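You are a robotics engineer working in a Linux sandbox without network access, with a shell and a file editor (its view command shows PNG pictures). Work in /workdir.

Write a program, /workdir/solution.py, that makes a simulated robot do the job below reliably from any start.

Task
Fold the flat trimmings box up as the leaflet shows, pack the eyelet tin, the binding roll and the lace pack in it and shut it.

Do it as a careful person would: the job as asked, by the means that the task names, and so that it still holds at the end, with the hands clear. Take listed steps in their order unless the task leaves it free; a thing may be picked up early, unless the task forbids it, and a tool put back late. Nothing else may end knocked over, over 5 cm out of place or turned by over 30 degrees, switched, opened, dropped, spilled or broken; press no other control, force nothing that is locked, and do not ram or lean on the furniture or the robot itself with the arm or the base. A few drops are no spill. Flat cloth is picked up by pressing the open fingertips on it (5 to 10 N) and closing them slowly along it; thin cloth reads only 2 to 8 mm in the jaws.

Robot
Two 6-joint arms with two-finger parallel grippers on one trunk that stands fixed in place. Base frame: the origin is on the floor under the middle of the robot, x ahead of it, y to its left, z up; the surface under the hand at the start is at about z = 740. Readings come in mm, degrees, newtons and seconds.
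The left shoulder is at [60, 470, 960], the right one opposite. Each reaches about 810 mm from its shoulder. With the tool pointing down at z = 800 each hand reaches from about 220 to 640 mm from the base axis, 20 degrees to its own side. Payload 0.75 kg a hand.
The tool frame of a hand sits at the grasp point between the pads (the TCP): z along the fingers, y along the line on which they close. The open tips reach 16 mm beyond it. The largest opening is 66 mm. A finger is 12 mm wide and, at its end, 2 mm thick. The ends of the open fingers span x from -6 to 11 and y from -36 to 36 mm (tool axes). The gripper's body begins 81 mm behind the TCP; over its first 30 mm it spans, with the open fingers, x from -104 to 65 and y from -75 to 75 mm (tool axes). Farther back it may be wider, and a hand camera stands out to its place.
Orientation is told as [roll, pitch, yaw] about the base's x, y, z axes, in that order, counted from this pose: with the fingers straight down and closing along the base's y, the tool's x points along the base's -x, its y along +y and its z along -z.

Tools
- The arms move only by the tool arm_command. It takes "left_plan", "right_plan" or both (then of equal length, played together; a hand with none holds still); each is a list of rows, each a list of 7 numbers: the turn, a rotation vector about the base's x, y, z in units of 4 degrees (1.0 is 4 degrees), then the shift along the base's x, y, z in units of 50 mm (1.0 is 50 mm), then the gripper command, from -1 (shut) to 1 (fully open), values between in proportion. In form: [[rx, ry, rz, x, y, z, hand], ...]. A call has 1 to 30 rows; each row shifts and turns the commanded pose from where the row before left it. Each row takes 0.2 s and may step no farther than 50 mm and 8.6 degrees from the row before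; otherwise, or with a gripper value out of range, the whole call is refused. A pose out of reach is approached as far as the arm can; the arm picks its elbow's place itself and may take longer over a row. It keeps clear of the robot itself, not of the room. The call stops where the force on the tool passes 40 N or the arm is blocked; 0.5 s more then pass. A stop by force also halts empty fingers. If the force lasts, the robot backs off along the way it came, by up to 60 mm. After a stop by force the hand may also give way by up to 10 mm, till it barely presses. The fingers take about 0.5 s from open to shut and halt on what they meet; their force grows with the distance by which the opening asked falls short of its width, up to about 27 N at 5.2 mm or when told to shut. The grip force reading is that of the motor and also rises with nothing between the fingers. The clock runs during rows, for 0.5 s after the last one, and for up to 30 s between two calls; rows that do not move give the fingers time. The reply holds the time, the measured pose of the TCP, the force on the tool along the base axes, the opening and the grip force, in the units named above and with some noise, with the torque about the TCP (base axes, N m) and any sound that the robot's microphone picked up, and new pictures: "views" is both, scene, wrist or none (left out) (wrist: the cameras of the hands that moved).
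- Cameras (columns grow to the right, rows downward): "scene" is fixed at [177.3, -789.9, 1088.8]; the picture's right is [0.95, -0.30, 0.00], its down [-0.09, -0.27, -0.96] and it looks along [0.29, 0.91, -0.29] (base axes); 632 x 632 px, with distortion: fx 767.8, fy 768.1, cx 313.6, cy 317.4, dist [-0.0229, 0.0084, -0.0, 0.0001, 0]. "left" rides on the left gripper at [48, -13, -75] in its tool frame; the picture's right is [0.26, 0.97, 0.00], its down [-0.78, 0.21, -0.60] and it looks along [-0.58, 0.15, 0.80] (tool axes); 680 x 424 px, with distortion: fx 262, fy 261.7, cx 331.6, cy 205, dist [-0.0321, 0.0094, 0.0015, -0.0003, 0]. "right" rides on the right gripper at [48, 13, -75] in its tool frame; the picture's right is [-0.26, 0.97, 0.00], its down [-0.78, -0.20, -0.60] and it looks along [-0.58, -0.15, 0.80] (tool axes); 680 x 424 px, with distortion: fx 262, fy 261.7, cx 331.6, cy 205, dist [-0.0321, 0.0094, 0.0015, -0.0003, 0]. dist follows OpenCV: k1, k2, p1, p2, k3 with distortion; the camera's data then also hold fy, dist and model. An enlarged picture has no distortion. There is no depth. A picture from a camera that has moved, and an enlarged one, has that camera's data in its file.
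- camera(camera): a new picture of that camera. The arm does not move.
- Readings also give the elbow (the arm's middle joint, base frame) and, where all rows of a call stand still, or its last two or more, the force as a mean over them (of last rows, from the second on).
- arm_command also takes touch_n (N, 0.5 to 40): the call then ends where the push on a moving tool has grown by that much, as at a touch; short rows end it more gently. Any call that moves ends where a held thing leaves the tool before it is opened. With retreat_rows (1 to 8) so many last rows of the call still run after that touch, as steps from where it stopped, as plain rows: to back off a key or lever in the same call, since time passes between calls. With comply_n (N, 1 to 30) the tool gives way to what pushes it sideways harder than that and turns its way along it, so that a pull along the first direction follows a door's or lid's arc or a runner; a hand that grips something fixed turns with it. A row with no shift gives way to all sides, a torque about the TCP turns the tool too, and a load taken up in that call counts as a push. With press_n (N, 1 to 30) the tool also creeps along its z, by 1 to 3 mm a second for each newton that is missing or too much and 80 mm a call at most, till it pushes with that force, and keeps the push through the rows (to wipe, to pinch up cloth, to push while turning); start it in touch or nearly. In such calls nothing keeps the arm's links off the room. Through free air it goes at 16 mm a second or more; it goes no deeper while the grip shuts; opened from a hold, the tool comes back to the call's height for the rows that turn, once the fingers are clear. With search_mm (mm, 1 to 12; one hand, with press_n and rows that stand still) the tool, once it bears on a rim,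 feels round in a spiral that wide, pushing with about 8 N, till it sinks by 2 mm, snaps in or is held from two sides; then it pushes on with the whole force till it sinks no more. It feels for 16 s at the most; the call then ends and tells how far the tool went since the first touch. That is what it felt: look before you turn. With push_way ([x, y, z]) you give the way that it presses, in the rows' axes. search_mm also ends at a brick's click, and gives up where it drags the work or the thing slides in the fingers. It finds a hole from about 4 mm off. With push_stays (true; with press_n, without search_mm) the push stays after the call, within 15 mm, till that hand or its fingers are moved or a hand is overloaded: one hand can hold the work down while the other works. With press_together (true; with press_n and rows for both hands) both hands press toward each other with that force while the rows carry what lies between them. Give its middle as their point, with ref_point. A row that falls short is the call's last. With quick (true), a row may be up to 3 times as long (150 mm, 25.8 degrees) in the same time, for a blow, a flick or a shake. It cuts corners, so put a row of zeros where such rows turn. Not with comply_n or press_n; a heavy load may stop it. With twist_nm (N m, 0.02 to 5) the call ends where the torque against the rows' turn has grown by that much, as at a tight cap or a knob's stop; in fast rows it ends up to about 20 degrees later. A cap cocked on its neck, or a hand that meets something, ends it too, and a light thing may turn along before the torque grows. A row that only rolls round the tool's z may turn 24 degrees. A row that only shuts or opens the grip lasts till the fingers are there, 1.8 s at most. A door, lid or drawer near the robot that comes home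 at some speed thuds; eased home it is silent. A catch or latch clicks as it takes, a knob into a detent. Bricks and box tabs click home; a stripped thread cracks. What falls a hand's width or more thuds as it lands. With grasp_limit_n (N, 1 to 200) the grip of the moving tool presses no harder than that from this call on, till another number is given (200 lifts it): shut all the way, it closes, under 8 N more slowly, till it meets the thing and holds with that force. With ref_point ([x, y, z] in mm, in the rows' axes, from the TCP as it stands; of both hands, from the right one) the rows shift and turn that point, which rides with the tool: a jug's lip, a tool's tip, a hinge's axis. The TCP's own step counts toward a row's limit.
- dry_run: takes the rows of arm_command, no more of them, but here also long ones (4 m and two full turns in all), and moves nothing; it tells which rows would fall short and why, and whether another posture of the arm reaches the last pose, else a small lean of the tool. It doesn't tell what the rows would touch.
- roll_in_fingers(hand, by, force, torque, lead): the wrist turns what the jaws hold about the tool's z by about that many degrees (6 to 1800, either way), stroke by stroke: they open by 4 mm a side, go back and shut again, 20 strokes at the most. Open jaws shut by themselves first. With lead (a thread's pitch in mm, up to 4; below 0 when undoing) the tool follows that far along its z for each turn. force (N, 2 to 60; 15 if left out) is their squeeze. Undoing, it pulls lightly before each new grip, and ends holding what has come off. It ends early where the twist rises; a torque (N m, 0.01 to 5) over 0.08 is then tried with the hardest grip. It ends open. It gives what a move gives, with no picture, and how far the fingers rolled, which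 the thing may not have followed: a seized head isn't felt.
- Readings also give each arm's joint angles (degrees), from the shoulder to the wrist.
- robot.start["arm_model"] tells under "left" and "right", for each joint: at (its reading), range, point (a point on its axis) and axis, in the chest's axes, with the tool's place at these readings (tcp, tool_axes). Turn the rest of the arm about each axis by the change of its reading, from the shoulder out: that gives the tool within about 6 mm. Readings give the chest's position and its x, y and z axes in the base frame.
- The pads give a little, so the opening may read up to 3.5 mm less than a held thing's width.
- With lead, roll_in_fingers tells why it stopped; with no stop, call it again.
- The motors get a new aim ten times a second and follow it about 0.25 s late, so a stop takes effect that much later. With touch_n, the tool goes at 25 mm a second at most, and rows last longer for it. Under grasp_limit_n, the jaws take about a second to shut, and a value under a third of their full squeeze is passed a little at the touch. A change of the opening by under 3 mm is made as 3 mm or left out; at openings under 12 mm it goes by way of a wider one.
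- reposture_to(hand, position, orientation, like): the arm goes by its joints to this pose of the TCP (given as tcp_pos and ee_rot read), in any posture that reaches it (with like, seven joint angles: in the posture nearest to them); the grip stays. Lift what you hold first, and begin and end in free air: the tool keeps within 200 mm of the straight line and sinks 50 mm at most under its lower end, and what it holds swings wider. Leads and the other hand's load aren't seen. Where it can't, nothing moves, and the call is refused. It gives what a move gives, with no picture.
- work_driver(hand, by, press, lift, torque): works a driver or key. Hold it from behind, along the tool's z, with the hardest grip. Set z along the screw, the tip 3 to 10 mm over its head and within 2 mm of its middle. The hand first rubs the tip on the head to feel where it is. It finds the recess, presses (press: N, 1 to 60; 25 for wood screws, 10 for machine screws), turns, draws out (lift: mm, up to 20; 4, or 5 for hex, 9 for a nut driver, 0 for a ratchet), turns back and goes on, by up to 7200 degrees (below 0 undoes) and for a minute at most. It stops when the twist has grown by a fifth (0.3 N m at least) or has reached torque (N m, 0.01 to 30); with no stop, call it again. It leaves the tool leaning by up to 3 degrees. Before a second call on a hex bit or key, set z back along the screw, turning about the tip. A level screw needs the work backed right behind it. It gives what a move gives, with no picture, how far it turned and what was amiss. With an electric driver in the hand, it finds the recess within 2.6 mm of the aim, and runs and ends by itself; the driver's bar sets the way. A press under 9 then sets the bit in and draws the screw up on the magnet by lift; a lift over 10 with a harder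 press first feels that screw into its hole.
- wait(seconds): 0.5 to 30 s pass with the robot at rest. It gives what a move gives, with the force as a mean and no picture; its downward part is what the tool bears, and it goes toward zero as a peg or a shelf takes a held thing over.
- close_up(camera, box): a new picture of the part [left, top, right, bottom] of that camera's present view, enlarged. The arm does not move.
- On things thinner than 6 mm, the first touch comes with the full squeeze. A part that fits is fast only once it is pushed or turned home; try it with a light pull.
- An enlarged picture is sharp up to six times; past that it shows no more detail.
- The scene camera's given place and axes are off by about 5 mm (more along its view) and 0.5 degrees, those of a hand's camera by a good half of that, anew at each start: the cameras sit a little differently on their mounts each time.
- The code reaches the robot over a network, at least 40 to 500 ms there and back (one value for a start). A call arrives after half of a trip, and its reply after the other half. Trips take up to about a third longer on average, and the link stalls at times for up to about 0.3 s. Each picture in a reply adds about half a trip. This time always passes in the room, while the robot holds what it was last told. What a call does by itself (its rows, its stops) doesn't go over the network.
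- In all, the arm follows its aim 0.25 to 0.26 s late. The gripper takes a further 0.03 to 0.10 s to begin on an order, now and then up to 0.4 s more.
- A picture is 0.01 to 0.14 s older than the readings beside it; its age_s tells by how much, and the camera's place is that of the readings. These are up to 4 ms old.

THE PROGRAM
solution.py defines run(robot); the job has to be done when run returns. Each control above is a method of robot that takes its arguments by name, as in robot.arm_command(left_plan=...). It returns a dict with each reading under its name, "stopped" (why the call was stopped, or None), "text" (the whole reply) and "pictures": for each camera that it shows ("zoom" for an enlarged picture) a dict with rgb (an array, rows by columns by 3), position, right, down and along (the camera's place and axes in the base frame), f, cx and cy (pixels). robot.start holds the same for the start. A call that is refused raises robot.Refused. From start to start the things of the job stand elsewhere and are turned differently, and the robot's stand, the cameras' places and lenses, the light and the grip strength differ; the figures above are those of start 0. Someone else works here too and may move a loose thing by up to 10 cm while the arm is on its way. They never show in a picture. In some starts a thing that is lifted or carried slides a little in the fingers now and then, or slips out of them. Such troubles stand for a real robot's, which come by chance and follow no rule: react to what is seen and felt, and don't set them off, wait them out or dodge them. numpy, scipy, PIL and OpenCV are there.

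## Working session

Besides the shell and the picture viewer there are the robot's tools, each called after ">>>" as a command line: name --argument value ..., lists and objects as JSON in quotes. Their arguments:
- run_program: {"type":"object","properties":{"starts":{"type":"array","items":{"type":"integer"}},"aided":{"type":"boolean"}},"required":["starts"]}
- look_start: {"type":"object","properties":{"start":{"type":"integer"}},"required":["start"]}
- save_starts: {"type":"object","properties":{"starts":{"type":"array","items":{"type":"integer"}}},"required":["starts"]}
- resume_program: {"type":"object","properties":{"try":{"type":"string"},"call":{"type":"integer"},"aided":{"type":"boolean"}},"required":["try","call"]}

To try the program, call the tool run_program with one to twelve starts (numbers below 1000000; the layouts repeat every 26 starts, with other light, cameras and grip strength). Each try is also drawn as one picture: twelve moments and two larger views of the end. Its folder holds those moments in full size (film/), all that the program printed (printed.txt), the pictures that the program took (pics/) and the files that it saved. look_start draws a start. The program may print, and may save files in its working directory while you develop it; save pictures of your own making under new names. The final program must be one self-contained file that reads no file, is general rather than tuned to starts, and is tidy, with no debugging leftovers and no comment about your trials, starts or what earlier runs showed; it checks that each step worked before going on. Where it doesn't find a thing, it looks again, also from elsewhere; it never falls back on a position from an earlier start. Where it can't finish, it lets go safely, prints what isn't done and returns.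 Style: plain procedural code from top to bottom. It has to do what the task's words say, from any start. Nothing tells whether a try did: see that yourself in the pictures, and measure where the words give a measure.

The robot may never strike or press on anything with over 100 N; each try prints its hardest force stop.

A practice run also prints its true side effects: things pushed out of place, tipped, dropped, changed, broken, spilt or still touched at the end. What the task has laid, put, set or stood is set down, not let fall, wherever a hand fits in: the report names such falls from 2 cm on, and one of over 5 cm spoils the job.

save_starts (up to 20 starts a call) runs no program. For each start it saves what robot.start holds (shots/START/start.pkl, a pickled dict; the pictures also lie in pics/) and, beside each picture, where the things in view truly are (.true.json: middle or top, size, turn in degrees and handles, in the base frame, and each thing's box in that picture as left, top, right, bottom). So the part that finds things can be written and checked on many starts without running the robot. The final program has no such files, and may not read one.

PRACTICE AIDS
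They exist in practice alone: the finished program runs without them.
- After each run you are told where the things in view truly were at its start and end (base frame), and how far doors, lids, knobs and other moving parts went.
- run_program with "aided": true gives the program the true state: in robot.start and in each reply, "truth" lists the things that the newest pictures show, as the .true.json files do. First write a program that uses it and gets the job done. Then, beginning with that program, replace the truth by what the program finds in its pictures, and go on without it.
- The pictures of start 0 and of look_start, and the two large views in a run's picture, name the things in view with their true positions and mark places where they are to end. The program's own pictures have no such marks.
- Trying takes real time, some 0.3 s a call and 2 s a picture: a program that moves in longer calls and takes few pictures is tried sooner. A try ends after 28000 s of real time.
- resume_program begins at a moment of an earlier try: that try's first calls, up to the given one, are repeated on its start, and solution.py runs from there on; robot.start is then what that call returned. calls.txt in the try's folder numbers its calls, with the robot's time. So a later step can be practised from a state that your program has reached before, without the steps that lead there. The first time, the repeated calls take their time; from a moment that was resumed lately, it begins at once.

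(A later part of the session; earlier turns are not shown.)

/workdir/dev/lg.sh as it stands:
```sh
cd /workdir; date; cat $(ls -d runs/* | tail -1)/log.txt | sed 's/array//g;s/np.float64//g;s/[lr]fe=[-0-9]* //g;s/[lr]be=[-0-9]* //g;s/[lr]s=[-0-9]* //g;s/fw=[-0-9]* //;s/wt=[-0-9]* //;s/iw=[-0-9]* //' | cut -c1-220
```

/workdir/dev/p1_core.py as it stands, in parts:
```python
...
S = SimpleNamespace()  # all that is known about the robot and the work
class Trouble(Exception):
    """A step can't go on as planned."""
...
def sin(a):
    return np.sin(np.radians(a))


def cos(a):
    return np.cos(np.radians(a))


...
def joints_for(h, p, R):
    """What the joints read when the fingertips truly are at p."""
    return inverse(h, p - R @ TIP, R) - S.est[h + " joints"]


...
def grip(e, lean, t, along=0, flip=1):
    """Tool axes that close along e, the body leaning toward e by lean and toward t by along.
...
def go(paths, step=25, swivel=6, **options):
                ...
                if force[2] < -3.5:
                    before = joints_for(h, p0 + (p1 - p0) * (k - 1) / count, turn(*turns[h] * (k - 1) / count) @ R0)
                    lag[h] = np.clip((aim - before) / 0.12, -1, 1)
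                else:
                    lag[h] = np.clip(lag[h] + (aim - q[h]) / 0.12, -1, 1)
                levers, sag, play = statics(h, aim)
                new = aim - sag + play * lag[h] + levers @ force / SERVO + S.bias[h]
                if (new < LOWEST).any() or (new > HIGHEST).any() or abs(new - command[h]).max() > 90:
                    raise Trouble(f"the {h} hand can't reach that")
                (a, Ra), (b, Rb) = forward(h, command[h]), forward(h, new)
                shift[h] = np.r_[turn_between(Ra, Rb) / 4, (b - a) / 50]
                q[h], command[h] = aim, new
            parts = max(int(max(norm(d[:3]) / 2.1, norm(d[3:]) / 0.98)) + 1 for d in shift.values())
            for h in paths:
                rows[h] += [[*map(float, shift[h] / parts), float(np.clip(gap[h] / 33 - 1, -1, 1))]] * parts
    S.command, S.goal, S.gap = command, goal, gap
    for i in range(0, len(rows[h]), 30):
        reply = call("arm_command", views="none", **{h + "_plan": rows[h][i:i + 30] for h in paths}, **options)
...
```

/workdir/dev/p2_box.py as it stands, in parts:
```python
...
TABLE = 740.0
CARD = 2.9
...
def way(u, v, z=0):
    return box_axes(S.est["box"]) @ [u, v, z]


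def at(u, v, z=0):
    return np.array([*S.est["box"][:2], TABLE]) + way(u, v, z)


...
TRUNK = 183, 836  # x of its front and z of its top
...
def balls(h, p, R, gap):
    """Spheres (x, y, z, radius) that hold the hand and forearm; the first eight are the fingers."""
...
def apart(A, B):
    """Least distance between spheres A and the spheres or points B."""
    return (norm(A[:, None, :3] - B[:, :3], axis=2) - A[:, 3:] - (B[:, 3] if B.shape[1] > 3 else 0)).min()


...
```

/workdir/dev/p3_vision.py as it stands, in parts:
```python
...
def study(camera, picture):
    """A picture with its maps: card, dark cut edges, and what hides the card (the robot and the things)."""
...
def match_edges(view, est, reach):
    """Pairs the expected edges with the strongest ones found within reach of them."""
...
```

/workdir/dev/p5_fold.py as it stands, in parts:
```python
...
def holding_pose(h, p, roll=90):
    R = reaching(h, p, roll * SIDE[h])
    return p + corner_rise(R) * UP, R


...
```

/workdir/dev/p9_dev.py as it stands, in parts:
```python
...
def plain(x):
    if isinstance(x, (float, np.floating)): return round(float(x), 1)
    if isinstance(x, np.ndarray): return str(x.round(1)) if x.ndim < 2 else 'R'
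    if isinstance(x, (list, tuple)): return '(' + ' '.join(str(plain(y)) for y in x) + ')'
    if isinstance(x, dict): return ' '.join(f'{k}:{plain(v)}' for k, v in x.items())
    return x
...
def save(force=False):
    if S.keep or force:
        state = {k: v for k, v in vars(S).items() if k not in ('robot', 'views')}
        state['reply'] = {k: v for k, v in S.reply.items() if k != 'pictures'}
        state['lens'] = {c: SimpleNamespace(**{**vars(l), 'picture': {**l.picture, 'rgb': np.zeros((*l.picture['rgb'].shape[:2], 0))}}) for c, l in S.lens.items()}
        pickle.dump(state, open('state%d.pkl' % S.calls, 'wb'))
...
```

```bash
cd /workdir/dev; cat e46.py e47.py e48.py e49.py; sed -n 347,354p lib5.py; cd ../runs; for d in 07[0-6]*; do echo "--- $d"; cat $d/log.txt | sed 's/array//g;s/np.float64//g' | cut -c1-200 | tail -22; done | head -150
```

```text
def run(robot):
    init(robot,'/workdir/runs/070_start15/state344.pkl'); truebox()
    h='right'; e=D(0,-1); t=D(-1,0)
    log(squeeze('right',W(14,-112.1),e,t,47.9,20,1,-40,a=9)); look(); sh('sq')
    c0=angle('wall top')
    travel(h,W(0,-180,45),hand(e,40,t,10),0,z=800); hold('left',0,35,roll=90,F=20); S.verbose=1
    key=np.array([(-6,c0,0,7,45,0,0),(0,c0,0,7,45,0,0),(0,45,4,15,45,0,0),(15,62,6,13,42,0,0),(45,65,6,12,40,10,0),(65,70,8,12,38,30,0),(72,98,10,12,35,48,1),(88,88,10,12,35,46,1),(89,92,35,11,25,44,1),(89,92,52,8,10,42,1),(89,92,62,3,0,42,1)],float)
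    def at(k,along=25,flip=1):
        f,c,i,s,lean,gap,F=[np.interp(k,range(len(key)),x) for x in key.T]
        d=lambda a: cos(a)*e+sin(a)*UP
        f0=max(f,0); n=-d(f0+c+i+90)
        B=W(0,-69,1.45)+43.1*d(f0)+6.7*d(f0+c)+41.2*d(f0+c+i)-s*d(max(f0+c+i,112-lean))+1.8*n+2*e*np.clip((200-f0-c-i)/60,0,1)-min(f,0)*1.5*e+6*sin(along)*max(n[2],0)*UP
        R=hand(e,lean,t,along,flip)
        return mid(B,R,-e,gap),R,gap,-F*UP,(round(f),round(c),round(i))
    p,R=at(0)[:2]; travel(h,p+15*UP+5*e,R,0,z=790); move(h,(p,R),step=6)
    if follow(h,[at(k) for k in [*np.arange(1,10.1,0.5),10]],[e,UP],6):
        move(h,(W(0,-65.7,9),hand(e,0,t,25,1),42,ZERO)); sh('centred',h)
        move(h,(None,None,0),(),(),views='both'); sh('pinched',h)
        move(h,(None,None,0),(),grasp_limit_n=5); sh('light',h)
        move(h,(None,None,30),(),grasp_limit_n=200); sh('open',h); move(h,(pose(h)[0]+60*UP,),step=10,views='both'); sh('released',h)
def run(robot):
    init(robot,'/workdir/runs/071_start15/state410.pkl'); truebox(); h='right'
    for k in range(4):
        move(h,(None,None,0),(),(),(),(),()); sh('pinched',h)
    log(S.r['text'])
    for k in range(3):
        move(h,(None,None,S.r[h+'_finger_gap']+4),(),(None,None,0),(),(),()); sh('again',h)
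    move(h,(None,None,0),(),(),(),grasp_limit_n=4); sh('light',h)
    move(h,(None,None,30),(),grasp_limit_n=200); sh('open',h); move(h,(pose(h)[0]+60*UP,),step=10,views='both'); sh('released',h)
def run(robot):
    init(robot,'/workdir/runs/072_start15/state430.pkl'); truebox(); h='right'
    p=W(0,-65.7,46); R=hand(D(-1,0),20,D(0,1),0,1)
    travel(h,p+15*UP,R,0,z=800); settle(h); move(h,(p,),(None,None,None,-26*UP),(),(),step=5); sh('top',h); unhold(h); sh('rest'); park(h); unhold('left'); park('left'); look()
    grab_front(h); carry(h,(530,-82),30); release(h); park(h); look(); sh('moved')
    fold_panel('right',W(-87,180),D(-1,0),D(0,-1),35.2,163,(30,200),'left lid wing')
def run(robot):
    init(robot,'/workdir/runs/073_start15/state520.pkl'); truebox(); S.verbose=0
    fold_panel('left',W(87,195),D(1,0),D(0,1),35.2,160,(-15,150),'right lid wing')
    fold_panel('left',W(20,240.2),D(0,1),D(-1,0),34.6,115,(0,155),'lid flap')
    grab_front('right'); carry('right',(420,-25),30); release('right'); park('right'); look(); sh('moved')
def grab_front(h):
    p = W(0, -65.7, 25); e = D(0, -1); t = D(-1, 0)
    along, flip = choose(h, lambda a, f: [(p, hand(e, 0, t, a, f), 30)], [(a, f) for a in (20, 25, 30, 15, 10) for f in (1, -1)], 6)
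    R = hand(e, 0, t, along, flip); travel(h, p + 45 * UP, R, 32, z=830); settle(h); move(h, (p, R), step=8); move(h, (None, None, 0), (), (), grasp_limit_n=200)
def release(h): move(h, (pose(h)[0], None, None, ZERO), (None, None, 32), (), (pose(h)[0] + 50 * UP,), step=12)
def press_front(F=20):
    h = 'right'; p = W(0, -65, 46 + 2.5); R = hand(D(0, -1), 40, D(-1, 0), 20, 1)
    travel(h, p + 15 * UP, R, 0, z=820); settle(h); move(h, (p,), (None, None, None, -F * UP), step=5)
--- 070_start15
choose (0, 1) 11.2
315 grabbed l [-92.6  34.8  21.3] [-94.7  34.8  21.3] err [-1.3 -0.7  1.3] g 2.1 20.2 rfe=86 rbe=81 rs=90 lfe=-32 ls=91 lbe=85 [404 -10 742  32   0]
choose (-20, 35, -1) 0.1
335 ('top', (0.0)) r [-64.2 -29.2  15. ]  err [ 0.1  0.5 -0. ] g 0.0 0.1 rfe=86 rbe=81 rs=90 lfe=152 ls=90 lbe=85 [404 -10 742  33   0]
337 rest r [ -38.3 -109.5   48.7]  err [ 0.5  0.6 -1. ] g 0.0 0.0 rfe=86 rbe=81 rs=90 lfe=89 ls=90 lbe=85 [404 -10 742  33   0]
344 ears rfe=86 rbe=81 rs=90 lfe=89 ls=90 lbe=85 [404 -10 742  33   0]
level 1.163780502746894 742.5455575768362 744.8339053526081
351 pressed r [  -2.2 -102.8    4.6] [  -4.3 -166.7    2.3] err [-2.2 -0.1 -0.7] g 64.0 0.5 rfe=86 rbe=81 rs=90 lfe=89 ls=90 lbe=85 [404 -10 742  33   0]
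352 closed r [  -2.6 -103.7    4.4] [  -4.2 -159.9    2. ] err [-2.3  1.5 -0.8] g 56.3 11.9 rfe=86 rbe=81 rs=90 lfe=89 ls=90 lbe=85 [404 -10 742  33   0]
353 shut r [  -2.5 -103.7    4.4] [  -4.1 -160.     2. ] err [-2.3  1.5 -0.9] g 56.4 8.5 rfe=86 rbe=81 rs=90 lfe=89 ls=90 lbe=85 [404 -10 742  33   0]
354 leaned r [  -2.6 -103.     4.6] [  -4.1 -158.7   10.3] err [-0.8  0.8 -0.4] g 56.0 7.8 rfe=86 rbe=81 rs=90 lfe=89 ls=90 lbe=85 [404 -10 742  33   0]
355 leaned r [  -2.6 -102.6    4.6] [  -4.1 -156.4   17.2] err [-0.8  1.4 -0.3] g 55.3 8.0 rfe=86 rbe=81 rs=90 lfe=89 ls=90 lbe=85 [404 -10 742  33   0]
356 leaned r [  -2.6 -102.5    4.7] [  -4.  -154.1   22.9] err [-0.8  1.4 -0.6] g 54.7 5.6 rfe=86 rbe=81 rs=90 lfe=89 ls=90 lbe=85 [404 -10 742  33   0]
357 leaned r [  -2.6 -102.4    4.4] [  -3.9 -150.4   28.6] err [-0.8  1.7 -0.9] g 53.8 8.0 rfe=86 rbe=81 rs=90 lfe=89 ls=90 lbe=85 [404 -10 742  33   0]
358 leaned r [  -2.7 -102.2    4.4] [  -3.9 -146.2   33.3] err [-0.8  1.8 -1.2] g 52.6 7.3 rfe=86 rbe=81 rs=90 lfe=89 ls=90 lbe=85 [404 -10 742  33   0]
359 leaned r [  -3.1 -109.5    4.5] [  -3.5 -144.4   34.9] err [-0.8 -3.3 -2.7] g 46.2 5.9 rfe=86 rbe=81 rs=90 lfe=89 ls=90 lbe=85 [404 -10 742  33   0]
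46.2
362 sq rfe=86 rbe=81 rs=90 wt=14 lfe=79 ls=90 lbe=85 [400 -13 742  34   0]
--- 071_start15
375 ((8, 54, 5), ([-0.1,  3.7,  1.5]), ([ 7.5, -8.2, -7.3])) r [   0.8 -140.2   38.4]  err [ 2.5 -9.1  1.6] g 0.0 15.8 rfe=86 rbe=81 rs=90 fw=10 wt=37 iw=12 lfe=89 ls=90 lbe=84 [403 -10 741  33   0]
377 ((15, 62, 6), ([-0.1,  3.8,  0.8]), ([11.8, -7.2, -6.7])) r [   1.  -121.4   48.6]  err [ 2.8 -1.3  1.7] g 0.0 15.7 rfe=86 rbe=81 rs=90 fw=17 wt=54 iw=12 lfe=89 ls=90 lbe=84 [403 -10 741  33   0]
379 ((30, 64, 6), ([-0.1,  3.3, -0.1]), ([12.7, -5.5, -6. ])) r [   0.5 -101.5   61.3] [   0.5 -105.7   57.6] err [2.3 4.1 2.4] g 5.6 0.0 rfe=86 rbe=81 rs=90 fw=36 wt=57 iw=11 lfe=89 ls=90 lbe=84 [403
381 ((45, 65, 6), ([-0. ,  2.7, -0.5]), ([10.9, -3.9, -5.9])) r [ -1.6 -84.1  67.1] [ -1.5 -90.9  61.4] err [0.2 5.2 1.1] g 8.9 0.0 rfe=87 rbe=81 rs=90 fw=54 wt=56 iw=9 lfe=89 ls=90 lbe=84 [403 -10 74
383 ((55, 68, 7), ([-0. ,  2. , -1.1]), ([ 9.4, -3.1, -3.6])) r [ -1.7 -70.1  69.4] [ -1.5 -85.5  56.8] err [0.2 5.7 1.7] g 19.9 0.0 rfe=88 rbe=81 rs=89 fw=67 wt=54 iw=8 lfe=89 ls=90 lbe=84 [403 -10 7
385 ((65, 70, 8), ([-0. ,  1.4, -1. ]), ([-7.7, -2.7,  9. ])) r [ -2.4 -59.2  66.5] [ -2.5 -82.9  47.7] err [-0.1  4.6  0. ] g 30.2 1.0 rfe=88 rbe=81 rs=89 fw=74 wt=60 iw=9 lfe=89 ls=90 lbe=84 [403  -
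387 ((68, 84, 9), ([-0. ,  0.7, -0.9]), ([-0.9, -1.4,  6.8])) r [ -2.6 -49.   58.2] [ -2.4 -81.   34.4] err [-0.2  5.4 -0.1] g 39.9 0.9 rfe=89 rbe=81 rs=89 fw=78 wt=74 iw=9 lfe=89 ls=90 lbe=84 [403  -
389 ((72, 98, 10), ([-0. ,  0.3, -0.9]), ([-5.8, -1. ,  7.3])) r [ -2.3 -44.8  48.4] [ -2.5 -84.4  20.5] err [-0.1  3.9  0.3] g 48.4 1.1 rfe=89 rbe=81 rs=89 fw=79 wt=90 iw=9 lfe=89 ls=90 lbe=84 [403  
391 ((80, 93, 10), ([-0. ,  0.3, -0.2]), ([-1.2, -1.2,  6.5])) r [ -2.2 -42.9  46. ] [ -2.3 -82.4  18.4] err [ 0.1 -0.6 -1.8] g 48.1 0.4 rfe=89 rbe=81 rs=89 fw=82 wt=92 iw=9 lfe=89 ls=90 lbe=84 [403  
393 ((88, 88, 10), ([-0. ,  0.6,  0.2]), ([-7.1, -2.1,  4.3])) r [ -2.  -39.5  45.1] [ -2.5 -76.6  19.1] err [ 0.  -2.5 -1. ] g 45.3 0.0 rfe=89 rbe=81 rs=89 fw=86 wt=90 iw=8 lfe=89 ls=90 lbe=84 [403  
395 ((88, 90, 22), ([-0. ,  0.4, -0.8]), ([ 2.6, -1.1, -4. ])) r [ -0.8 -34.7  40.7] [ -0.7 -73.9  17.9] err [1.5 1.9 2.4] g 45.4 0.8 rfe=90 rbe=81 rs=90 fw=91 wt=93 iw=8 lfe=90 ls=90 lbe=84 [403  -9 
397 ((89, 92, 35), ([-0. ,  0.3, -2.1]), ([-1.6, -1.2,  1.4])) r [  0.1 -37.8  33.6] [ -0.1 -78.3  14.4] err [2.3 1.1 3.1] g 44.8 0.8 rfe=90 rbe=81 rs=90 fw=90 wt=98 iw=17 lfe=90 ls=90 lbe=84 [403  -9
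399 ((89, 92, 44), ([ 0. , -0.1, -4.4]), ([-0.4,  0.3,  1.8])) r [  0.4 -37.2  31.2] [  0.7 -77.7  18.3] err [2.8 4.  5.9] g 42.5 0.6 rfe=90 rbe=81 rs=90 fw=91 wt=98 iw=21 lfe=90 ls=90 lbe=84 [403  -9
401 ((89, 92, 52), ([ 0. , -0.6, -3.7]), ([-5.2,  0.1,  6.6])) r [ -1.5 -40.   19.2] [ -1.8 -81.9  11.3] err [ 0.7  3.  -1.6] g 42.6 1.4 rfe=90 rbe=81 rs=90 fw=91 wt=98 iw=42 lfe=90 ls=90 lbe=84 [403 
403 ((89, 92, 57), ([ 0. , -1.1, -2.1]), ([-8.5, -2.1,  6.8])) r [ -2.2 -40.3  13. ] [ -2.4 -82.6   9.1] err [-0.   3.7 -3.6] g 42.5 0.8 rfe=90 rbe=81 rs=90 fw=91 wt=98 iw=49 lfe=90 ls=90 lbe=84 [403 
405 ((89, 92, 62), ([ 0. , -1.6, -0.8]), ([-9.2, -1.5,  4.6])) r [ -2.2 -42.5   9.5] [ -2.2 -85.2   9.2] err [ 0.1  2.9 -3. ] g 42.7 1.6 rfe=90 rbe=81 rs=90 fw=90 wt=98 iw=54 lfe=90 ls=90 lbe=84 [403 
407 ((89, 92, 62), ([ 0., -2.,  1.]), ([13.9,  8.2, -6.4])) r [ -3.9 -42.4   8.3] [ -3.8 -85.3   8.2] err [-1.6  2.9 -4.1] g 42.9 2.1 rfe=90 rbe=81 rs=90 fw=90 wt=98 iw=55 lfe=90 ls=90 lbe=84 [403  -9
409 centred r [ -3.  -39.3  10.5] [ -2.4 -81.9  10.5] err [-0.5  6.8  1.5] g 42.6 0.4 rfe=90 rbe=81 rs=90 fw=89 wt=97 iw=51 lfe=90 ls=90 lbe=84 [403  -9 741  33   0]
411 pinched r [ -2.5 -49.7  10.9] [ -2.4 -70.7  10.7] err [-0.2  7.1  1.8] g 21.0 20.0 rfe=90 rbe=81 rs=90 fw=88 wt=85 iw=79 lfe=90 ls=90 lbe=84 [403  -9 741  33   0]
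413 light r [ -2.1 -52.6  10.9] [ -2.  -71.   10.8] err [0.2 5.6 1.8] g 18.4 5.7 rfe=90 rbe=81 rs=90 fw=88 wt=80 iw=86 lfe=90 ls=90 lbe=84 [403  -9 741  33   0]
415 open r [ -2.9 -47.7   8.4] [ -2.5 -78.5   8.4] err [-0.5  4.2 -0.6] g 30.8 0.8 rfe=90 rbe=81 rs=90 fw=88 wt=82 iw=78 lfe=90 ls=90 lbe=84 [403  -9 741  33   0]
417 released r [ -2.7 -47.   65.5] [ -2.8 -77.8  65.6] err [-0.   0.7 -2.9] g 30.8 0.2 rfe=87 rbe=81 rs=90 fw=52 wt=58 iw=44 lfe=90 ls=90 lbe=84 [403  -9 741  33   0]
--- 072_start15
left_joint angles: [53.0, 42.8, 0.0, 86.9, 2.7, 30.1, 89.4]
left_elbow: [208.9, 272.0, 1140.0]
right_tcp_pos: [435.2, -67.2, 765.3]
right_ee_rot: [-2.5, -25.1, 37.3]
right_wrist_force: [-2.6, -2.9, 9.7]
right_mean force: [-3.09, -2.81, 11.37]
right_torque: [0.15, -0.11, -0.04]
right_finger_gap: 8.4
right_gripper_force: 19.5
right_joint angles: [49.8, 41.7, 0.0, 89.6, -18.0, 25.8, 27.7]
right_elbow: [217.1, -282.9, 1144.0]
right joints allow a turn about the tool's z of: [150.0, -200.0]
chest position: [-0.5, -0.1, 959.9]
chest axes: [[1.0, 0.0, 0.0005], [0.0, 1.0, 0.0001], [-0.0005, -0.0001, 1.0]]
stops so far: 1, the hardest at 40 N
420 again r [ -4.4 -61.3   5.1] [ -4.4 -69.7   5.2] err [-1.4  1.3 -3.8] g 8.4 20.0 rfe=90 rbe=81 rs=90 fw=90 wt=78 iw=103 lfe=90 ls=90 lbe=84 [404  -9 741  33   0]
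422 again r [ -2.5 -61.3   6.5] [ -2.4 -69.7   6.5] err [ 0.6  1.3 -2.5] g 8.4 20.1 rfe=90 rbe=81 rs=90 fw=90 wt=79 iw=101 lfe=90 ls=90 lbe=84 [404  -9 742  33   0]
SOUND heard: click, click
424 again r [ -2.8 -61.8   7.1] [ -2.8 -70.2   7.1] err [-0.6  1.4 -1.9] g 8.4 20.1 rfe=90 rbe=81 rs=90 fw=90 wt=80 iw=100 lfe=90 ls=90 lbe=84 [403  -9 741  33   0]
426 light r [ -3.3 -61.4   7.4] [ -3.3 -70.5   7.4] err [-1.1  1.4 -1.6] g 9.1 4.9 rfe=90 rbe=81 rs=90 fw=90 wt=80 iw=100 lfe=90 ls=90 lbe=84 [403  -9 742  33   0]
428 open r [ -2.9 -52.2   7.6] [ -2.7 -82.3   7.7] err [-0.6  0.1 -1.3] g 30.1 0.1 rfe=90 rbe=81 rs=90 fw=89 wt=80 iw=99 lfe=90 ls=90 lbe=84 [403  -9 741  33   0]
430 released r [ -3.3 -52.6  65.4] [ -3.3 -82.7  65.4] err [-0.5 -0.4 -2.3] g 30.1 0.0 rfe=90 rbe=81 rs=90 fw=89 wt=80 iw=99 lfe=90 ls=90 lbe=84 [403  -9 741  33   0]
--- 073_start15
478 glide r [-139.1  180.3    6.4] [-109.7  180.2   18.2] err [-0.6  1.2 -1.1] g 31.7 0.0 rfe=90 rbe=81 rs=90 fw=89 wt=88 iw=92 lfe=90 ls=90 lbe=84 llw=19 [531 -82 742  30   0]
479 glide r [-135.   179.8    7.3] [-105.6  180.    19.1] err [-0.5  0.8  0.5] g 31.7 0.1 rfe=90 rbe=81 rs=90 fw=89 wt=88 iw=92 lfe=90 ls=90 lbe=84 llw=19 [531 -82 742  30   0]
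480 glide r [-130.7  177.4    5.9] [-101.4  177.3   17.9] err [-0.2 -1.8 -0.2] g 31.7 0.1 rfe=90 rbe=81 rs=90 fw=89 wt=88 iw=92 lfe=90 ls=90 lbe=84 llw=19 [531 -82 742  30   0]
481 glide r [-124.2  179.     5.5] [-94.8 179.   17.5] err [ 0.3 -0.1 -0.5] g 31.7 0.2 rfe=90 rbe=81 rs=90 fw=89 wt=88 iw=92 lfe=90 ls=90 lbe=84 llw=19 [531 -82 742  30   0]
482 glide r [-118.   179.6    6.1] [-90.8 179.5  16.5] err [-0.6  0.4 -0.8] g 29.1 0.8 rfe=90 rbe=81 rs=90 fw=89 wt=88 iw=92 lfe=90 ls=90 lbe=84 llw=19 [531 -82 742  30   0]
484 (8, (1.6)) r [-117.2  180.7    6. ] [-89.9 180.7  16.8] err [-1.6  0.7 -1.7] g 29.4 0.8 rfe=90 rbe=81 rs=90 fw=89 wt=88 iw=92 lfe=90 ls=90 lbe=84 llw=20 [531 -83 742  30   0]
486 (18, (2.4)) r [-115.4  180.6   10.9] [-88.3 180.4  21.6] err [-1.1  0.5 -1.6] g 29.1 1.1 rfe=90 rbe=81 rs=90 fw=89 wt=88 iw=92 lfe=90 ls=90 lbe=84 llw=28 [531 -83 742  30   0]
488 (30, (2.8)) r [-112.   180.3   16.6] [-84.1 180.4  27.5] err [ 0.2  0.3 -0.9] g 29.9 2.3 rfe=90 rbe=81 rs=90 fw=89 wt=88 iw=92 lfe=90 ls=90 lbe=84 llw=38 [531 -83 742  30   0]
490 (45, (3.1)) r [-107.1  180.6   21.8] [-79.  180.4  32.9] err [-0.1  0.5 -0. ] g 30.2 2.6 rfe=90 rbe=81 rs=90 fw=89 wt=88 iw=92 lfe=90 ls=90 lbe=84 llw=51 [531 -83 742  30   0]
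492 (60, (2.6)) r [-98.5 180.6  27.8] [-70.7 180.3  38.9] err [2.3 0.5 3.5] g 29.9 2.1 rfe=90 rbe=81 rs=90 fw=89 wt=88 iw=92 lfe=90 ls=90 lbe=84 llw=68 [531 -83 742  30   0]
494 (75, (2.8)) r [-95.3 181.   28.4] [-67.3 180.7  39.5] err [-0.3  0.8  2. ] g 30.1 2.3 rfe=90 rbe=81 rs=90 fw=89 wt=88 iw=92 lfe=90 ls=90 lbe=84 llw=74 [531 -83 742  30   0]
496 (90, (2.8)) r [-87.4 181.1  29.1] [-59.8 180.8  40.2] err [1.  1.  2.4] g 29.8 1.7 rfe=90 rbe=81 rs=90 fw=89 wt=88 iw=92 lfe=90 ls=90 lbe=84 llw=92 [531 -83 742  30   0]
498 (105, (3.0)) r [-81.1 181.2  28.4] [-53.6 181.   39.4] err [0.6 1.1 1.2] g 29.6 1.8 rfe=90 rbe=81 rs=90 fw=89 wt=88 iw=92 lfe=90 ls=90 lbe=84 llw=106 [531 -83 742  30   0]
500 (117, (3.0)) r [-75.7 181.3  26.8] [-48.3 181.   37.7] err [1.  1.2 0.5] g 29.5 1.6 rfe=90 rbe=81 rs=90 fw=89 wt=88 iw=92 lfe=90 ls=90 lbe=84 llw=119 [531 -83 742  30   0]
502 (129, (3.0)) r [-71.5 181.4  24. ] [-44.3 181.4  34.8] err [ 0.4  1.4 -0.3] g 29.3 1.4 rfe=90 rbe=81 rs=90 fw=89 wt=88 iw=92 lfe=90 ls=90 lbe=84 llw=131 [531 -83 742  30   0]
504 (141, (2.3)) r [-67.1 181.4  20.1] [-39.7 181.3  30.9] err [ 1.   1.4 -1.2] g 29.4 1.1 rfe=90 rbe=81 rs=90 fw=89 wt=88 iw=92 lfe=90 ls=90 lbe=84 llw=144 [531 -83 742  30   0]
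506 (153, (2.2)) r [-64.9 181.5  16.6] [-37.8 181.4  27.3] err [-0.1  1.5 -0.9] g 29.1 1.3 rfe=90 rbe=81 rs=90 fw=89 wt=88 iw=92 lfe=90 ls=90 lbe=84 llw=153 [531 -83 742  30   0]
508 (159, (2.1)) r [-63.7 181.5  14.8] [-36.8 181.3  25.5] err [-0.2  1.4 -0.5] g 29.0 0.6 rfe=90 rbe=81 rs=90 fw=89 wt=88 iw=92 lfe=90 ls=90 lbe=84 llw=159 [531 -83 742  30   0]
510 (163, (1.8)) r [-63.  181.4  12.9] [-35.9 181.3  23.6] err [-0.1  1.3 -0.9] g 29.1 0.3 rfe=90 rbe=81 rs=90 fw=89 wt=88 iw=92 lfe=90 ls=90 lbe=84 llw=163 [531 -83 742  30   0]
512 (163, (1.4)) r [-63.  181.4  12.7] [-36.  181.2  23.4] err [-0.1  1.3 -1.1] g 29.1 0.0 rfe=90 rbe=81 rs=90 fw=89 wt=88 iw=92 lfe=90 ls=90 lbe=84 llw=163 [531 -83 742  30   0]
514 ('top', (1.4)) r [-63.3 181.4  13.3] [-36.2 181.2  24. ] err [-0.3  1.3 -0.5] g 29.1 0.3 rfe=90 rbe=81 rs=90 fw=89 wt=88 iw=92 lfe=90 ls=90 lbe=84 llw=162 [531 -83 742  30   0]
520 rest rfe=90 rbe=81 rs=90 fw=89 wt=88 iw=92 lfe=90 ls=90 lbe=84 llw=96 [531 -83 742  30   0]
--- 074_start15
539 squeezed rfe=90 rbe=81 rlw=5 rs=90 fw=89 wt=88 iw=92 lfe=90 ls=90 lbe=84 llw=96 [534 -77 742  29   0]
crank 7.166666666666667 0 25 1
566 ('top', (0.0)) l [ 54.3 193.   12.8] [ 26.5 192.4  24.1] err [-1.  -0.2 -1. ] g 30.0 0.0 rfe=90 rbe=81 rlw=6 rs=90 fw=89 wt=88 iw=92 lfe=90 ls=90 lbe=84 llw=96 [534 -78 742  29   0]
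572 rest rfe=90 rbe=81 rlw=6 rs=90 fw=89 wt=88 iw=92 lfe=90 ls=90 lbe=84 llw=96 [534 -78 742  29   0]
squeeze by left 1.5776298282025607 30 -1
level 1.131142258183778 742.6194914670785 744.1416922851977
579 pressed l [ 18.5 231.    4.3] [ 16.8 284.7   2.3] err [-0.6  0.8 -0.3] g 53.8 1.4 rfe=90 rbe=81 rlw=6 rs=90 fw=89 wt=88 iw=92 lfe=90 ls=90 lbe=84 llw=96 [534 -78 742  29   0]
580 closed l [ 17.7 233.5   4.5] [ 16.5 275.9   2.4] err [-1.2 -0.9 -0.1] g 42.4 8.2 rfe=90 rbe=81 rlw=6 rs=90 fw=89 wt=88 iw=92 lfe=90 ls=90 lbe=84 llw=96 [534 -78 742  29   0]
581 shut l [ 17.6 233.7   4.4] [ 16.5 275.9   2.3] err [-1.2 -0.9 -0.2] g 42.2 7.6 rfe=90 rbe=81 rlw=6 rs=90 fw=89 wt=88 iw=92 lfe=90 ls=90 lbe=84 llw=96 [534 -78 742  29   0]
582 leaned l [ 17.7 233.7   4.2] [ 16.5 275.4   7.8] err [-0.5 -0.2 -0.5] g 41.9 7.1 rfe=90 rbe=81 rlw=6 rs=90 fw=89 wt=88 iw=92 lfe=90 ls=90 lbe=84 llw=96 [534 -78 742  29   0]
583 leaned l [ 17.3 233.7   4.2] [ 15.9 274.8  11.4] err [-1.  -0.1 -0.7] g 41.8 7.1 rfe=90 rbe=81 rlw=6 rs=90 fw=89 wt=88 iw=92 lfe=90 ls=90 lbe=84 llw=96 [534 -78 742  29   0]
584 leaned l [ 15.9 239.8   4.8] [ 15.6 261.6  10.8] err [-1.9 -3.  -2.7] g 22.7 1.0 rfe=90 rbe=81 rlw=6 rs=90 fw=89 wt=88 iw=92 lfe=90 ls=90 lbe=84 llw=96 [534 -78 742  29   0]
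585 leaned l [ 12.7 252.6   4.4]  err [-4.9 -0.3 -8.1] g 0.0 4.4 rfe=90 rbe=81 rlw=6 rs=90 fw=89 wt=88 iw=92 lfe=90 ls=90 lbe=84 llw=96 [534 -78 742  29   0]
586 leaned l [ 12.6 252.7   4.3]  err [-5.   0.8 -9.9] g 0.0 4.5 rfe=90 rbe=81 rlw=6 rs=90 fw=89 wt=88 iw=92 lfe=90 ls=90 lbe=84 llw=96 [534 -78 742  29   0]
587 leaned l [ 12.8 252.9   4.2]  err [ -4.9   2.3 -11.6] g 0.0 4.3 rfe=90 rbe=81 rlw=6 rs=90 fw=89 wt=88 iw=92 lfe=90 ls=90 lbe=84 llw=96 [534 -78 742  29   0]
0.0
591 squeezed rfe=90 rbe=81 rlw=6 rs=90 fw=89 wt=88 iw=92 lfe=90 ls=90 lbe=84 llw=96 [520 -62 742  29   0]
crank 7.666666666666667 -90 10 1
615 ('top', (0.0)) l [ 25.6 185.   36.4] [ 25.2 212.7  25. ] err [ 0.7 -2.8  0.3] g 30.0 0.1 rfe=90 rbe=81 rlw=6 rs=90 fw=89 wt=88 iw=92 lfe=90 ls=90 lbe=84 llw=96 [519 -68 742  28   0]
622 rest rfe=90 rbe=81 rlw=6 rs=90 fw=89 wt=88 iw=92 lfe=90 ls=90 lbe=84 llw=96 [519 -68 742  28   0]
choose (20, 1) 15.8
634 moved rfe=90 rbe=81 rlw=6 rs=90 fw=89 wt=87 iw=92 lfe=90 ls=90 lbe=84 llw=96 [424 -24 742  31   0]
--- 075_start15
0.01049994653403049
531 leaned l [ 76.7 193.9   3.3]  err [-14.6   0.6  -9.7] g 0.0 0.7 rfe=90 rbe=81 rlw=3 rs=90 fw=89 wt=88 iw=92 lfe=90 ls=90 lbe=84 llw=96 [534 -78 742  30   0]
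533 leaned l [ 76.6 193.8   3.1]  err [-14.8   0.6  -9.9] g 0.0 0.4 rfe=90 rbe=81 rlw=3 rs=90 fw=89 wt=88 iw=92 lfe=90 ls=90 lbe=84 llw=96 [534 -78 742  30   0]
535 leaned l [ 76.6 193.9   3.2]  err [-14.7   0.6  -9.8] g 0.0 0.0 rfe=90 rbe=81 rlw=3 rs=90 fw=89 wt=88 iw=92 lfe=90 ls=90 lbe=84 llw=96 [534 -78 742  30   0]
537 leaned l [ 76.6 193.9   3.2]  err [-14.7   0.6  -9.8] g 0.0 0.2 rfe=90 rbe=81 rlw=3 rs=90 fw=89 wt=88 iw=92 lfe=90 ls=90 lbe=84 llw=96 [534 -78 742  30   0]
539 leaned l [ 76.6 193.9   3.2]  err [-14.7   0.6  -9.8] g 0.0 0.0 rfe=90 rbe=81 rlw=3 rs=90 fw=89 wt=88 iw=92 lfe=90 ls=90 lbe=84 llw=96 [534 -78 742  30   0]
541 leaned l [ 76.6 193.9   3.2]  err [-14.7   0.6  -9.8] g 0.0 0.0 rfe=90 rbe=81 rlw=3 rs=90 fw=89 wt=88 iw=92 lfe=90 ls=90 lbe=84 llw=96 [534 -78 742  30   0]
543 leaned l [ 76.6 193.9   3.2]  err [-14.7   0.6  -9.8] g 0.0 0.0 rfe=90 rbe=81 rlw=3 rs=90 fw=89 wt=88 iw=92 lfe=90 ls=90 lbe=84 llw=96 [534 -78 742  30   0]
545 leaned l [ 76.7 194.    3.2]  err [-14.7   0.7  -9.8] g 0.0 0.0 rfe=90 rbe=81 rlw=3 rs=90 fw=89 wt=88 iw=92 lfe=90 ls=90 lbe=84 llw=96 [534 -78 742  30   0]
--- 076_start15
530 shut l [121.6 195.5  -0. ] [ 78.  195.3   2.4] err [ 0.2  0.3 -0.3] g 43.7 11.1 rfe=90 rbe=81 rs=90 fw=89 wt=88 iw=92 lfe=90 ls=90 lbe=84 llw=96 [531 -82 742  30   0]
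532 leaned l [121.  195.4   7. ] [ 77.9 195.1   2.7] err [-0.2 -0.   0.1] g 43.3 10.6 rfe=90 rbe=81 rlw=12 rs=90 fw=89 wt=88 iw=92 lfe=90 ls=90 lbe=84 llw=96 [531 -82 742  30   0]
534 leaned l [119.4 195.   11.4] [ 77.4 194.5   2.9] err [-0.3  0.3  0.2] g 42.8 11.5 rfe=90 rbe=81 rlw=19 rs=90 fw=89 wt=88 iw=92 lfe=90 ls=90 lbe=84 llw=96 [531 -81 742  30   0]
536 leaned l [119.2 194.5  13.4] [ 88.  194.6   3.4] err [ 3.2  3.6 -0.7] g 32.8 11.4 rfe=90 rbe=81 rlw=22 rs=90 fw=89 wt=88 iw=92 lfe=90 ls=90 lbe=84 llw=96 [531 -79 742  31   0]
538 leaned l [117.9 194.5  16.3] [ 88.  194.6   3.5] err [ 3.6  3.6 -1.2] g 32.5 10.6 rfe=90 rbe=81 rlw=27 rs=90 fw=89 wt=88 iw=92 lfe=90 ls=90 lbe=84 llw=96 [531 -79 742  31   0]
540 leaned l [116.2 194.6  19.5] [ 88.1 194.6   3.6] err [ 4.   3.7 -1.5] g 32.3 11.8 rfe=90 rbe=81 rlw=34 rs=90 fw=89 wt=88 iw=92 lfe=90 ls=90 lbe=84 llw=96 [531 -79 742  31   0]
542 leaned l [114.1 194.3  22.2] [ 87.9 194.2   3.6] err [ 4.3  3.3 -1.8] g 32.2 11.6 rfe=90 rbe=81 rlw=39 rs=90 fw=89 wt=88 iw=92 lfe=90 ls=90 lbe=84 llw=96 [531 -79 742  31   0]
544 leaned l [114.  194.3  22.3] [ 88.  194.2   3.6] err [ 4.3  3.3 -1.7] g 32.1 11.6 rfe=90 rbe=81 rlw=39 rs=90 fw=89 wt=88 iw=92 lfe=90 ls=90 lbe=84 llw=96 [531 -79 742  31   0]
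546 leaned l [113.9 194.3  22.3] [ 87.9 194.3   3.6] err [ 4.2  3.3 -1.7] g 32.1 11.9 rfe=90 rbe=81 rlw=39 rs=90 fw=89 wt=88 iw=92 lfe=90 ls=90 lbe=84 llw=96 [531 -79 742  31   0]
548 leaned l [113.9 194.3  22.3] [ 87.9 194.3   3.6] err [ 4.2  3.3 -1.7] g 32.1 11.9 rfe=90 rbe=81 rlw=39 rs=90 fw=89 wt=88 iw=92 lfe=90 ls=90 lbe=84 llw=96 [531 -79 742  31   0]
```

```bash
cd /workdir/dev; cat > st.py <<'E'
import sys
exec(''.join(open(f).read()+'\n' for f in ('p1_core.py','p2_box.py','p3_vision.py','p4_look.py','p5_fold.py','p6_pack.py','p7_run.py','p9_dev.py')))
from PIL import Image
def note(*a): print(*[plain(x) for x in a])
def load(run,n):
    vars(S).update(pickle.load(open(f'/workdir/runs/{run}/state{n}.pkl','rb')))
def load_views(run,n):
    load(run,n); v,est,S.truth=pickle.load(open(f'/workdir/runs/{run}/views{n}.pkl','rb')); return [study(c,p) for c,p in v]
def parts(h,p,R,gap=0,other=None):
    q,mine=joints_for(h,p,R),balls(h,p,R,gap); x,_,z=(mine[8:,:3]-mine[8:,3:]).T
    return np.array([65-q[1],q[4]-17,120-q[4],166-abs(q[5]),166-abs(q[3]),z.min()-TABLE-20,np.maximum(x-TRUNK[0],z-TRUNK[1]).min(),99 if other is None else (apart(mine,other)-8)/2])
def draw(view,est):
    im=cv2.resize(view.picture['rgb'],None,fx=2,fy=2,interpolation=cv2.INTER_CUBIC); e=match_edges(view,est,3)
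    if e:
        for xy,c,f,m in zip(e.xy,e.cut,e.found,e.miss): cv2.circle(im,tuple(int(v*16+4) for v in xy),12,(255,0,0) if not f or abs(m)>1.8 else (0,255,255) if c else (0,255,0),-1,cv2.LINE_AA,3)
    return im
def show(ims,cols,w,out='/tmp/m.png'):
    ims=[cv2.resize(m,(w,int(m.shape[0]*w/m.shape[1])),interpolation=cv2.INTER_AREA) for m in ims]; rows=[ims[i:i+cols] for i in range(0,len(ims),cols)]
    W=np.zeros((sum(max(m.shape[0] for m in r) for r in rows),w*cols,3),np.uint8); y=0
    for r in rows:
        for i,m in enumerate(r): W[y:y+m.shape[0],i*w:i*w+w]=m
        y+=max(m.shape[0] for m in r)
    Image.fromarray(W).save(out)
E
cat > /tmp/a.py <<'E'
exec(open('/workdir/dev/st.py').read())
load('087_start15',216)
s,end=-1,1; h='left'; out,inward=way(0,end),way(-s,0)
def sweep(a, R):
    n = cos(a) * inward - sin(a) * out
    overhang = max(0, 0.15 + 0.25 * abs(R[:, 1] @ n) - R[:, 2] @ n)
    standoff = CARD / 2 + 6 * abs(R[:, 0] @ n) + 2 * abs(R[:, 1] @ n) + 22 * overhang
    return at(91.5 * s, 65.7 * end, 15) + (38 if end > 0 else 44) * (cos(a) * out + sin(a) * inward) - standoff * n, R, n
other=balls('right',*holding_pose('right',at(-10,-45,CARD),90),0)
for along in (20,14,-20,-25,-30):
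  for lean in (5,15,25,35):
    R=grip(out,lean,-inward,along,1); P=[(sweep(-31,R)[0]-40*R[:,2],R)]+[sweep(a,R)[:2] for a in (-31,0,45,90,120,149)]
    print(along,lean,np.min([parts(h,*x,0,other) for x in P],0).round())
E
python3 /tmp/a.py; grep -h -A1 "choose" ../runs/06[5-9]*/log.txt | cut -c1-120 | head -20; sed -n 299,309p lib5.py; ls ../runs/087_start15/film
```

```text
20 5 [ 13.  36.  58.  46. 142.  50.  -6.   2.]
20 15 [ 18.  24.  71.  34. 133.  50. -17.   7.]
20 25 [ 22.  13.  82.  13. 115.  44. -26.  12.]
20 35 [ 24.   8.  87. -13.  85.  26. -32.  17.]
14 5 [ 14.  33.  61.  52. 149.  57.  -1.  -1.]
14 15 [ 20.  19.  76.  41. 140.  57. -10.   4.]
14 25 [ 23.   7.  88.  20. 121.  46. -18.  10.]
14 35 [ 25.  -0.  95. -13.  81.  29. -24.  16.]
-20 5 [ 11.  32.  58.  93. 137.  56.  43. -11.]
-20 15 [ 17.  19.  73. 104. 128.  53.  33.  -7.]
-20 25 [ 21.   8.  86. 121. 107.  42.  23.  -0.]
-20 35 [ 23.   2.  94. 149.  70.  25.  14.   8.]
-25 5 [ 10.  34.  55.  98. 131.  45.  50.  -9.]
-25 15 [ 16.  22.  69. 110. 121.  42.  40.  -6.]
-25 25 [ 19.  13.  81. 127. 102.  38.  30.  -0.]
-25 35 [ 21.   9.  87. 152.  74.  21.  21.   7.]
-30 5 [  8.  37.  52. 101. 126.  33.  58.  -8.]
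-30 15 [ 14.  27.  65. 114. 116.  31.  48.  -5.]
-30 25 [ 17.  18.  75. 131.  99.  27.  38.   0.]
-30 35 [ 19.  15.  81. 153.  76.  18.  29.   7.]
choose (20, 15, 1) 6.3
191 ('top', np.float64(0.3)) l [-56.3  44.7  13. ]  err [-0.1  1.2 -2. ] g 0.0 15.7 rs=84 lfe=-33 ls=84 lbe=149 [429   8
--
choose (20, 15, 1) 14.0
213 ('top', np.float64(0.4)) l [58.2 43.  14.2]  err [ 1.4  0.4 -0.8] g 0.0 15.6 rbe=151 rs=77 lfe=-33 ls=81 lbe=88 [429
--
choose (10, -1) 8.9
227 grabbed l [89.5 35.1 19.7] [91.6 35.1 19.7] err [-1.5 -0.8 -0.3] g 2.1 20.5 rbe=89 rs=90 lfe=-33 ls=81 lbe=87 [428  
choose (-35, 5, 1) 1.3
246 ('top', np.float64(1.3)) r [ 62.7 -31.2  16.3]  err [0.6 1.5 1.3] g 0.0 16.2 rfe=148 rbe=89 rs=90 lfe=-33 ls=82 lbe=
--
choose (0, 1) 12.7
259 grabbed l [-92.6  33.8  20.2] [-94.7  33.8  20.2] err [ 0.5 -1.2  0.2] g 2.1 20.4 rfe=87 rbe=89 rs=84 lfe=-32 ls=90 
choose (-20, 35, -1) -5.4
--
choose (20, 15, 1) 6.7
201 ('top', np.float64(0.3)) l [-55.4  46.   14.3]  err [ 0.1  1.5 -0.7] g 0.0 15.8 rfe=-41 rbe=-41 rs=94 lfe=-33 ls=83 
--
choose (20, 15, 1) 14.7
223 ('top', np.float64(0.5)) l [56.5 43.3 14.2]  err [ 0.6 -0.3 -0.8] g 0.0 15.7 rfe=-41 rbe=154 rs=84 lfe=-33 ls=81 lbe
def fold_ear(h, s, end, top=138):
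    out = D(0, end); inw = D(-s, 0); r = 38 if end > 0 else 44
    name = sname(s, 'front ear' if end < 0 else 'back ear')
    def at(a, R):
        n = cos(a) * inw - sin(a) * out; over = max(0, 0.15 + 0.25 * abs(R[:, 1] @ n) - R[:, 2] @ n)
        return W(91.5 * s, 65.7 * end, 15) + r * (cos(a) * out + sin(a) * inw) - (1.5 + 6 * abs(R[:, 0] @ n) + 2 * abs(R[:, 1] @ n) + 22 * over) * n, R, n
    along, lean, flip = choose(h, lambda a, l, f: [at(x, hand(out, l, -inw, a, f))[:2] for x in (-20, 45, 90, top)], [(a, l, f) for a in (20, 14, -20, -25, -30, -35) for l in (15, 5, 25, 35) for f in (1, -1)], 2)
    R = hand(out, lean, -inw, along, flip); a0 = min(angle(name), 0) - 14
    travel(h, at(a0, R)[0] - 40 * R[:, 2], R, 0, z=830); move(h, at(a0, R)[:2], step=8)
    f = crank(h, lambda a: at(a, R), [*range(0, top - 5, 12), top, top], 0.3, 0.003, 4); wait(4); sh(('top', round(f, 1)), h)
    move(h, *[at(a, R)[:2] + (None, ZERO) for a in (115, 95, 70)], (at(70, R)[0] - 45 * R[:, 2],), step=8); sh('rest', h)
00_0s.png
01_53s.png
02_94s.png
03_145s.png
04_208s.png
05_337s.png
06_467s.png
07_678s.png
08_770s.png
09_949s.png
10_1110s.png
11_1282s.png
```

```bash
cd /workdir/dev; python3 - <<'E'
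s=open('p1_core.py').read()
s=s.replace('''                    raise Trouble(f"the {h} hand can't reach that")
''','''                    note("unreachable", new, command[h], [f.name for f in traceback.extract_stack()[-5:-1]])  #dev
                    raise Trouble(f"the {h} hand can't reach that")
''')
open('p1_core.py','w').write(s)
E
python3 fake.py '[0,2]' | grep -A4 -m2 "== pack the binding\|unreach" | head -12;  python3 fake.py '[2]' | grep -B3 -m1 "unreach"
```

```text
444  == pack the binding roll
445  hover binding roll [ 567.  344. -175.] [ 567.  344. -175.] None
451  took binding roll 49 [0. 0. 0.]
452  unreachable [-33.1  70.   22.1   0.1  86.8  26.9] [-31.9  65.2  31.8   0.1  81.9  28. ] (<lambda> pack bring move)
pack the binding roll: the left hand can't reach that
452  TROUBLE the left hand can't reach that
454  == pack the binding roll
455  hover binding roll [ 567.  344. -175.] [ 567.  344. -175.] None
408  == pack the lace pack
409  hover lace pack [ 406. -317. -149.] [ 406. -317. -149.] None
415  took lace pack 27 [0. 0. 0.]
416  unreachable [35.9 71.  20.2 -0.2 87.8 60. ] [35.4 63.1 36.  -0.2 79.8 56.5] (<lambda> pack bring move)
```

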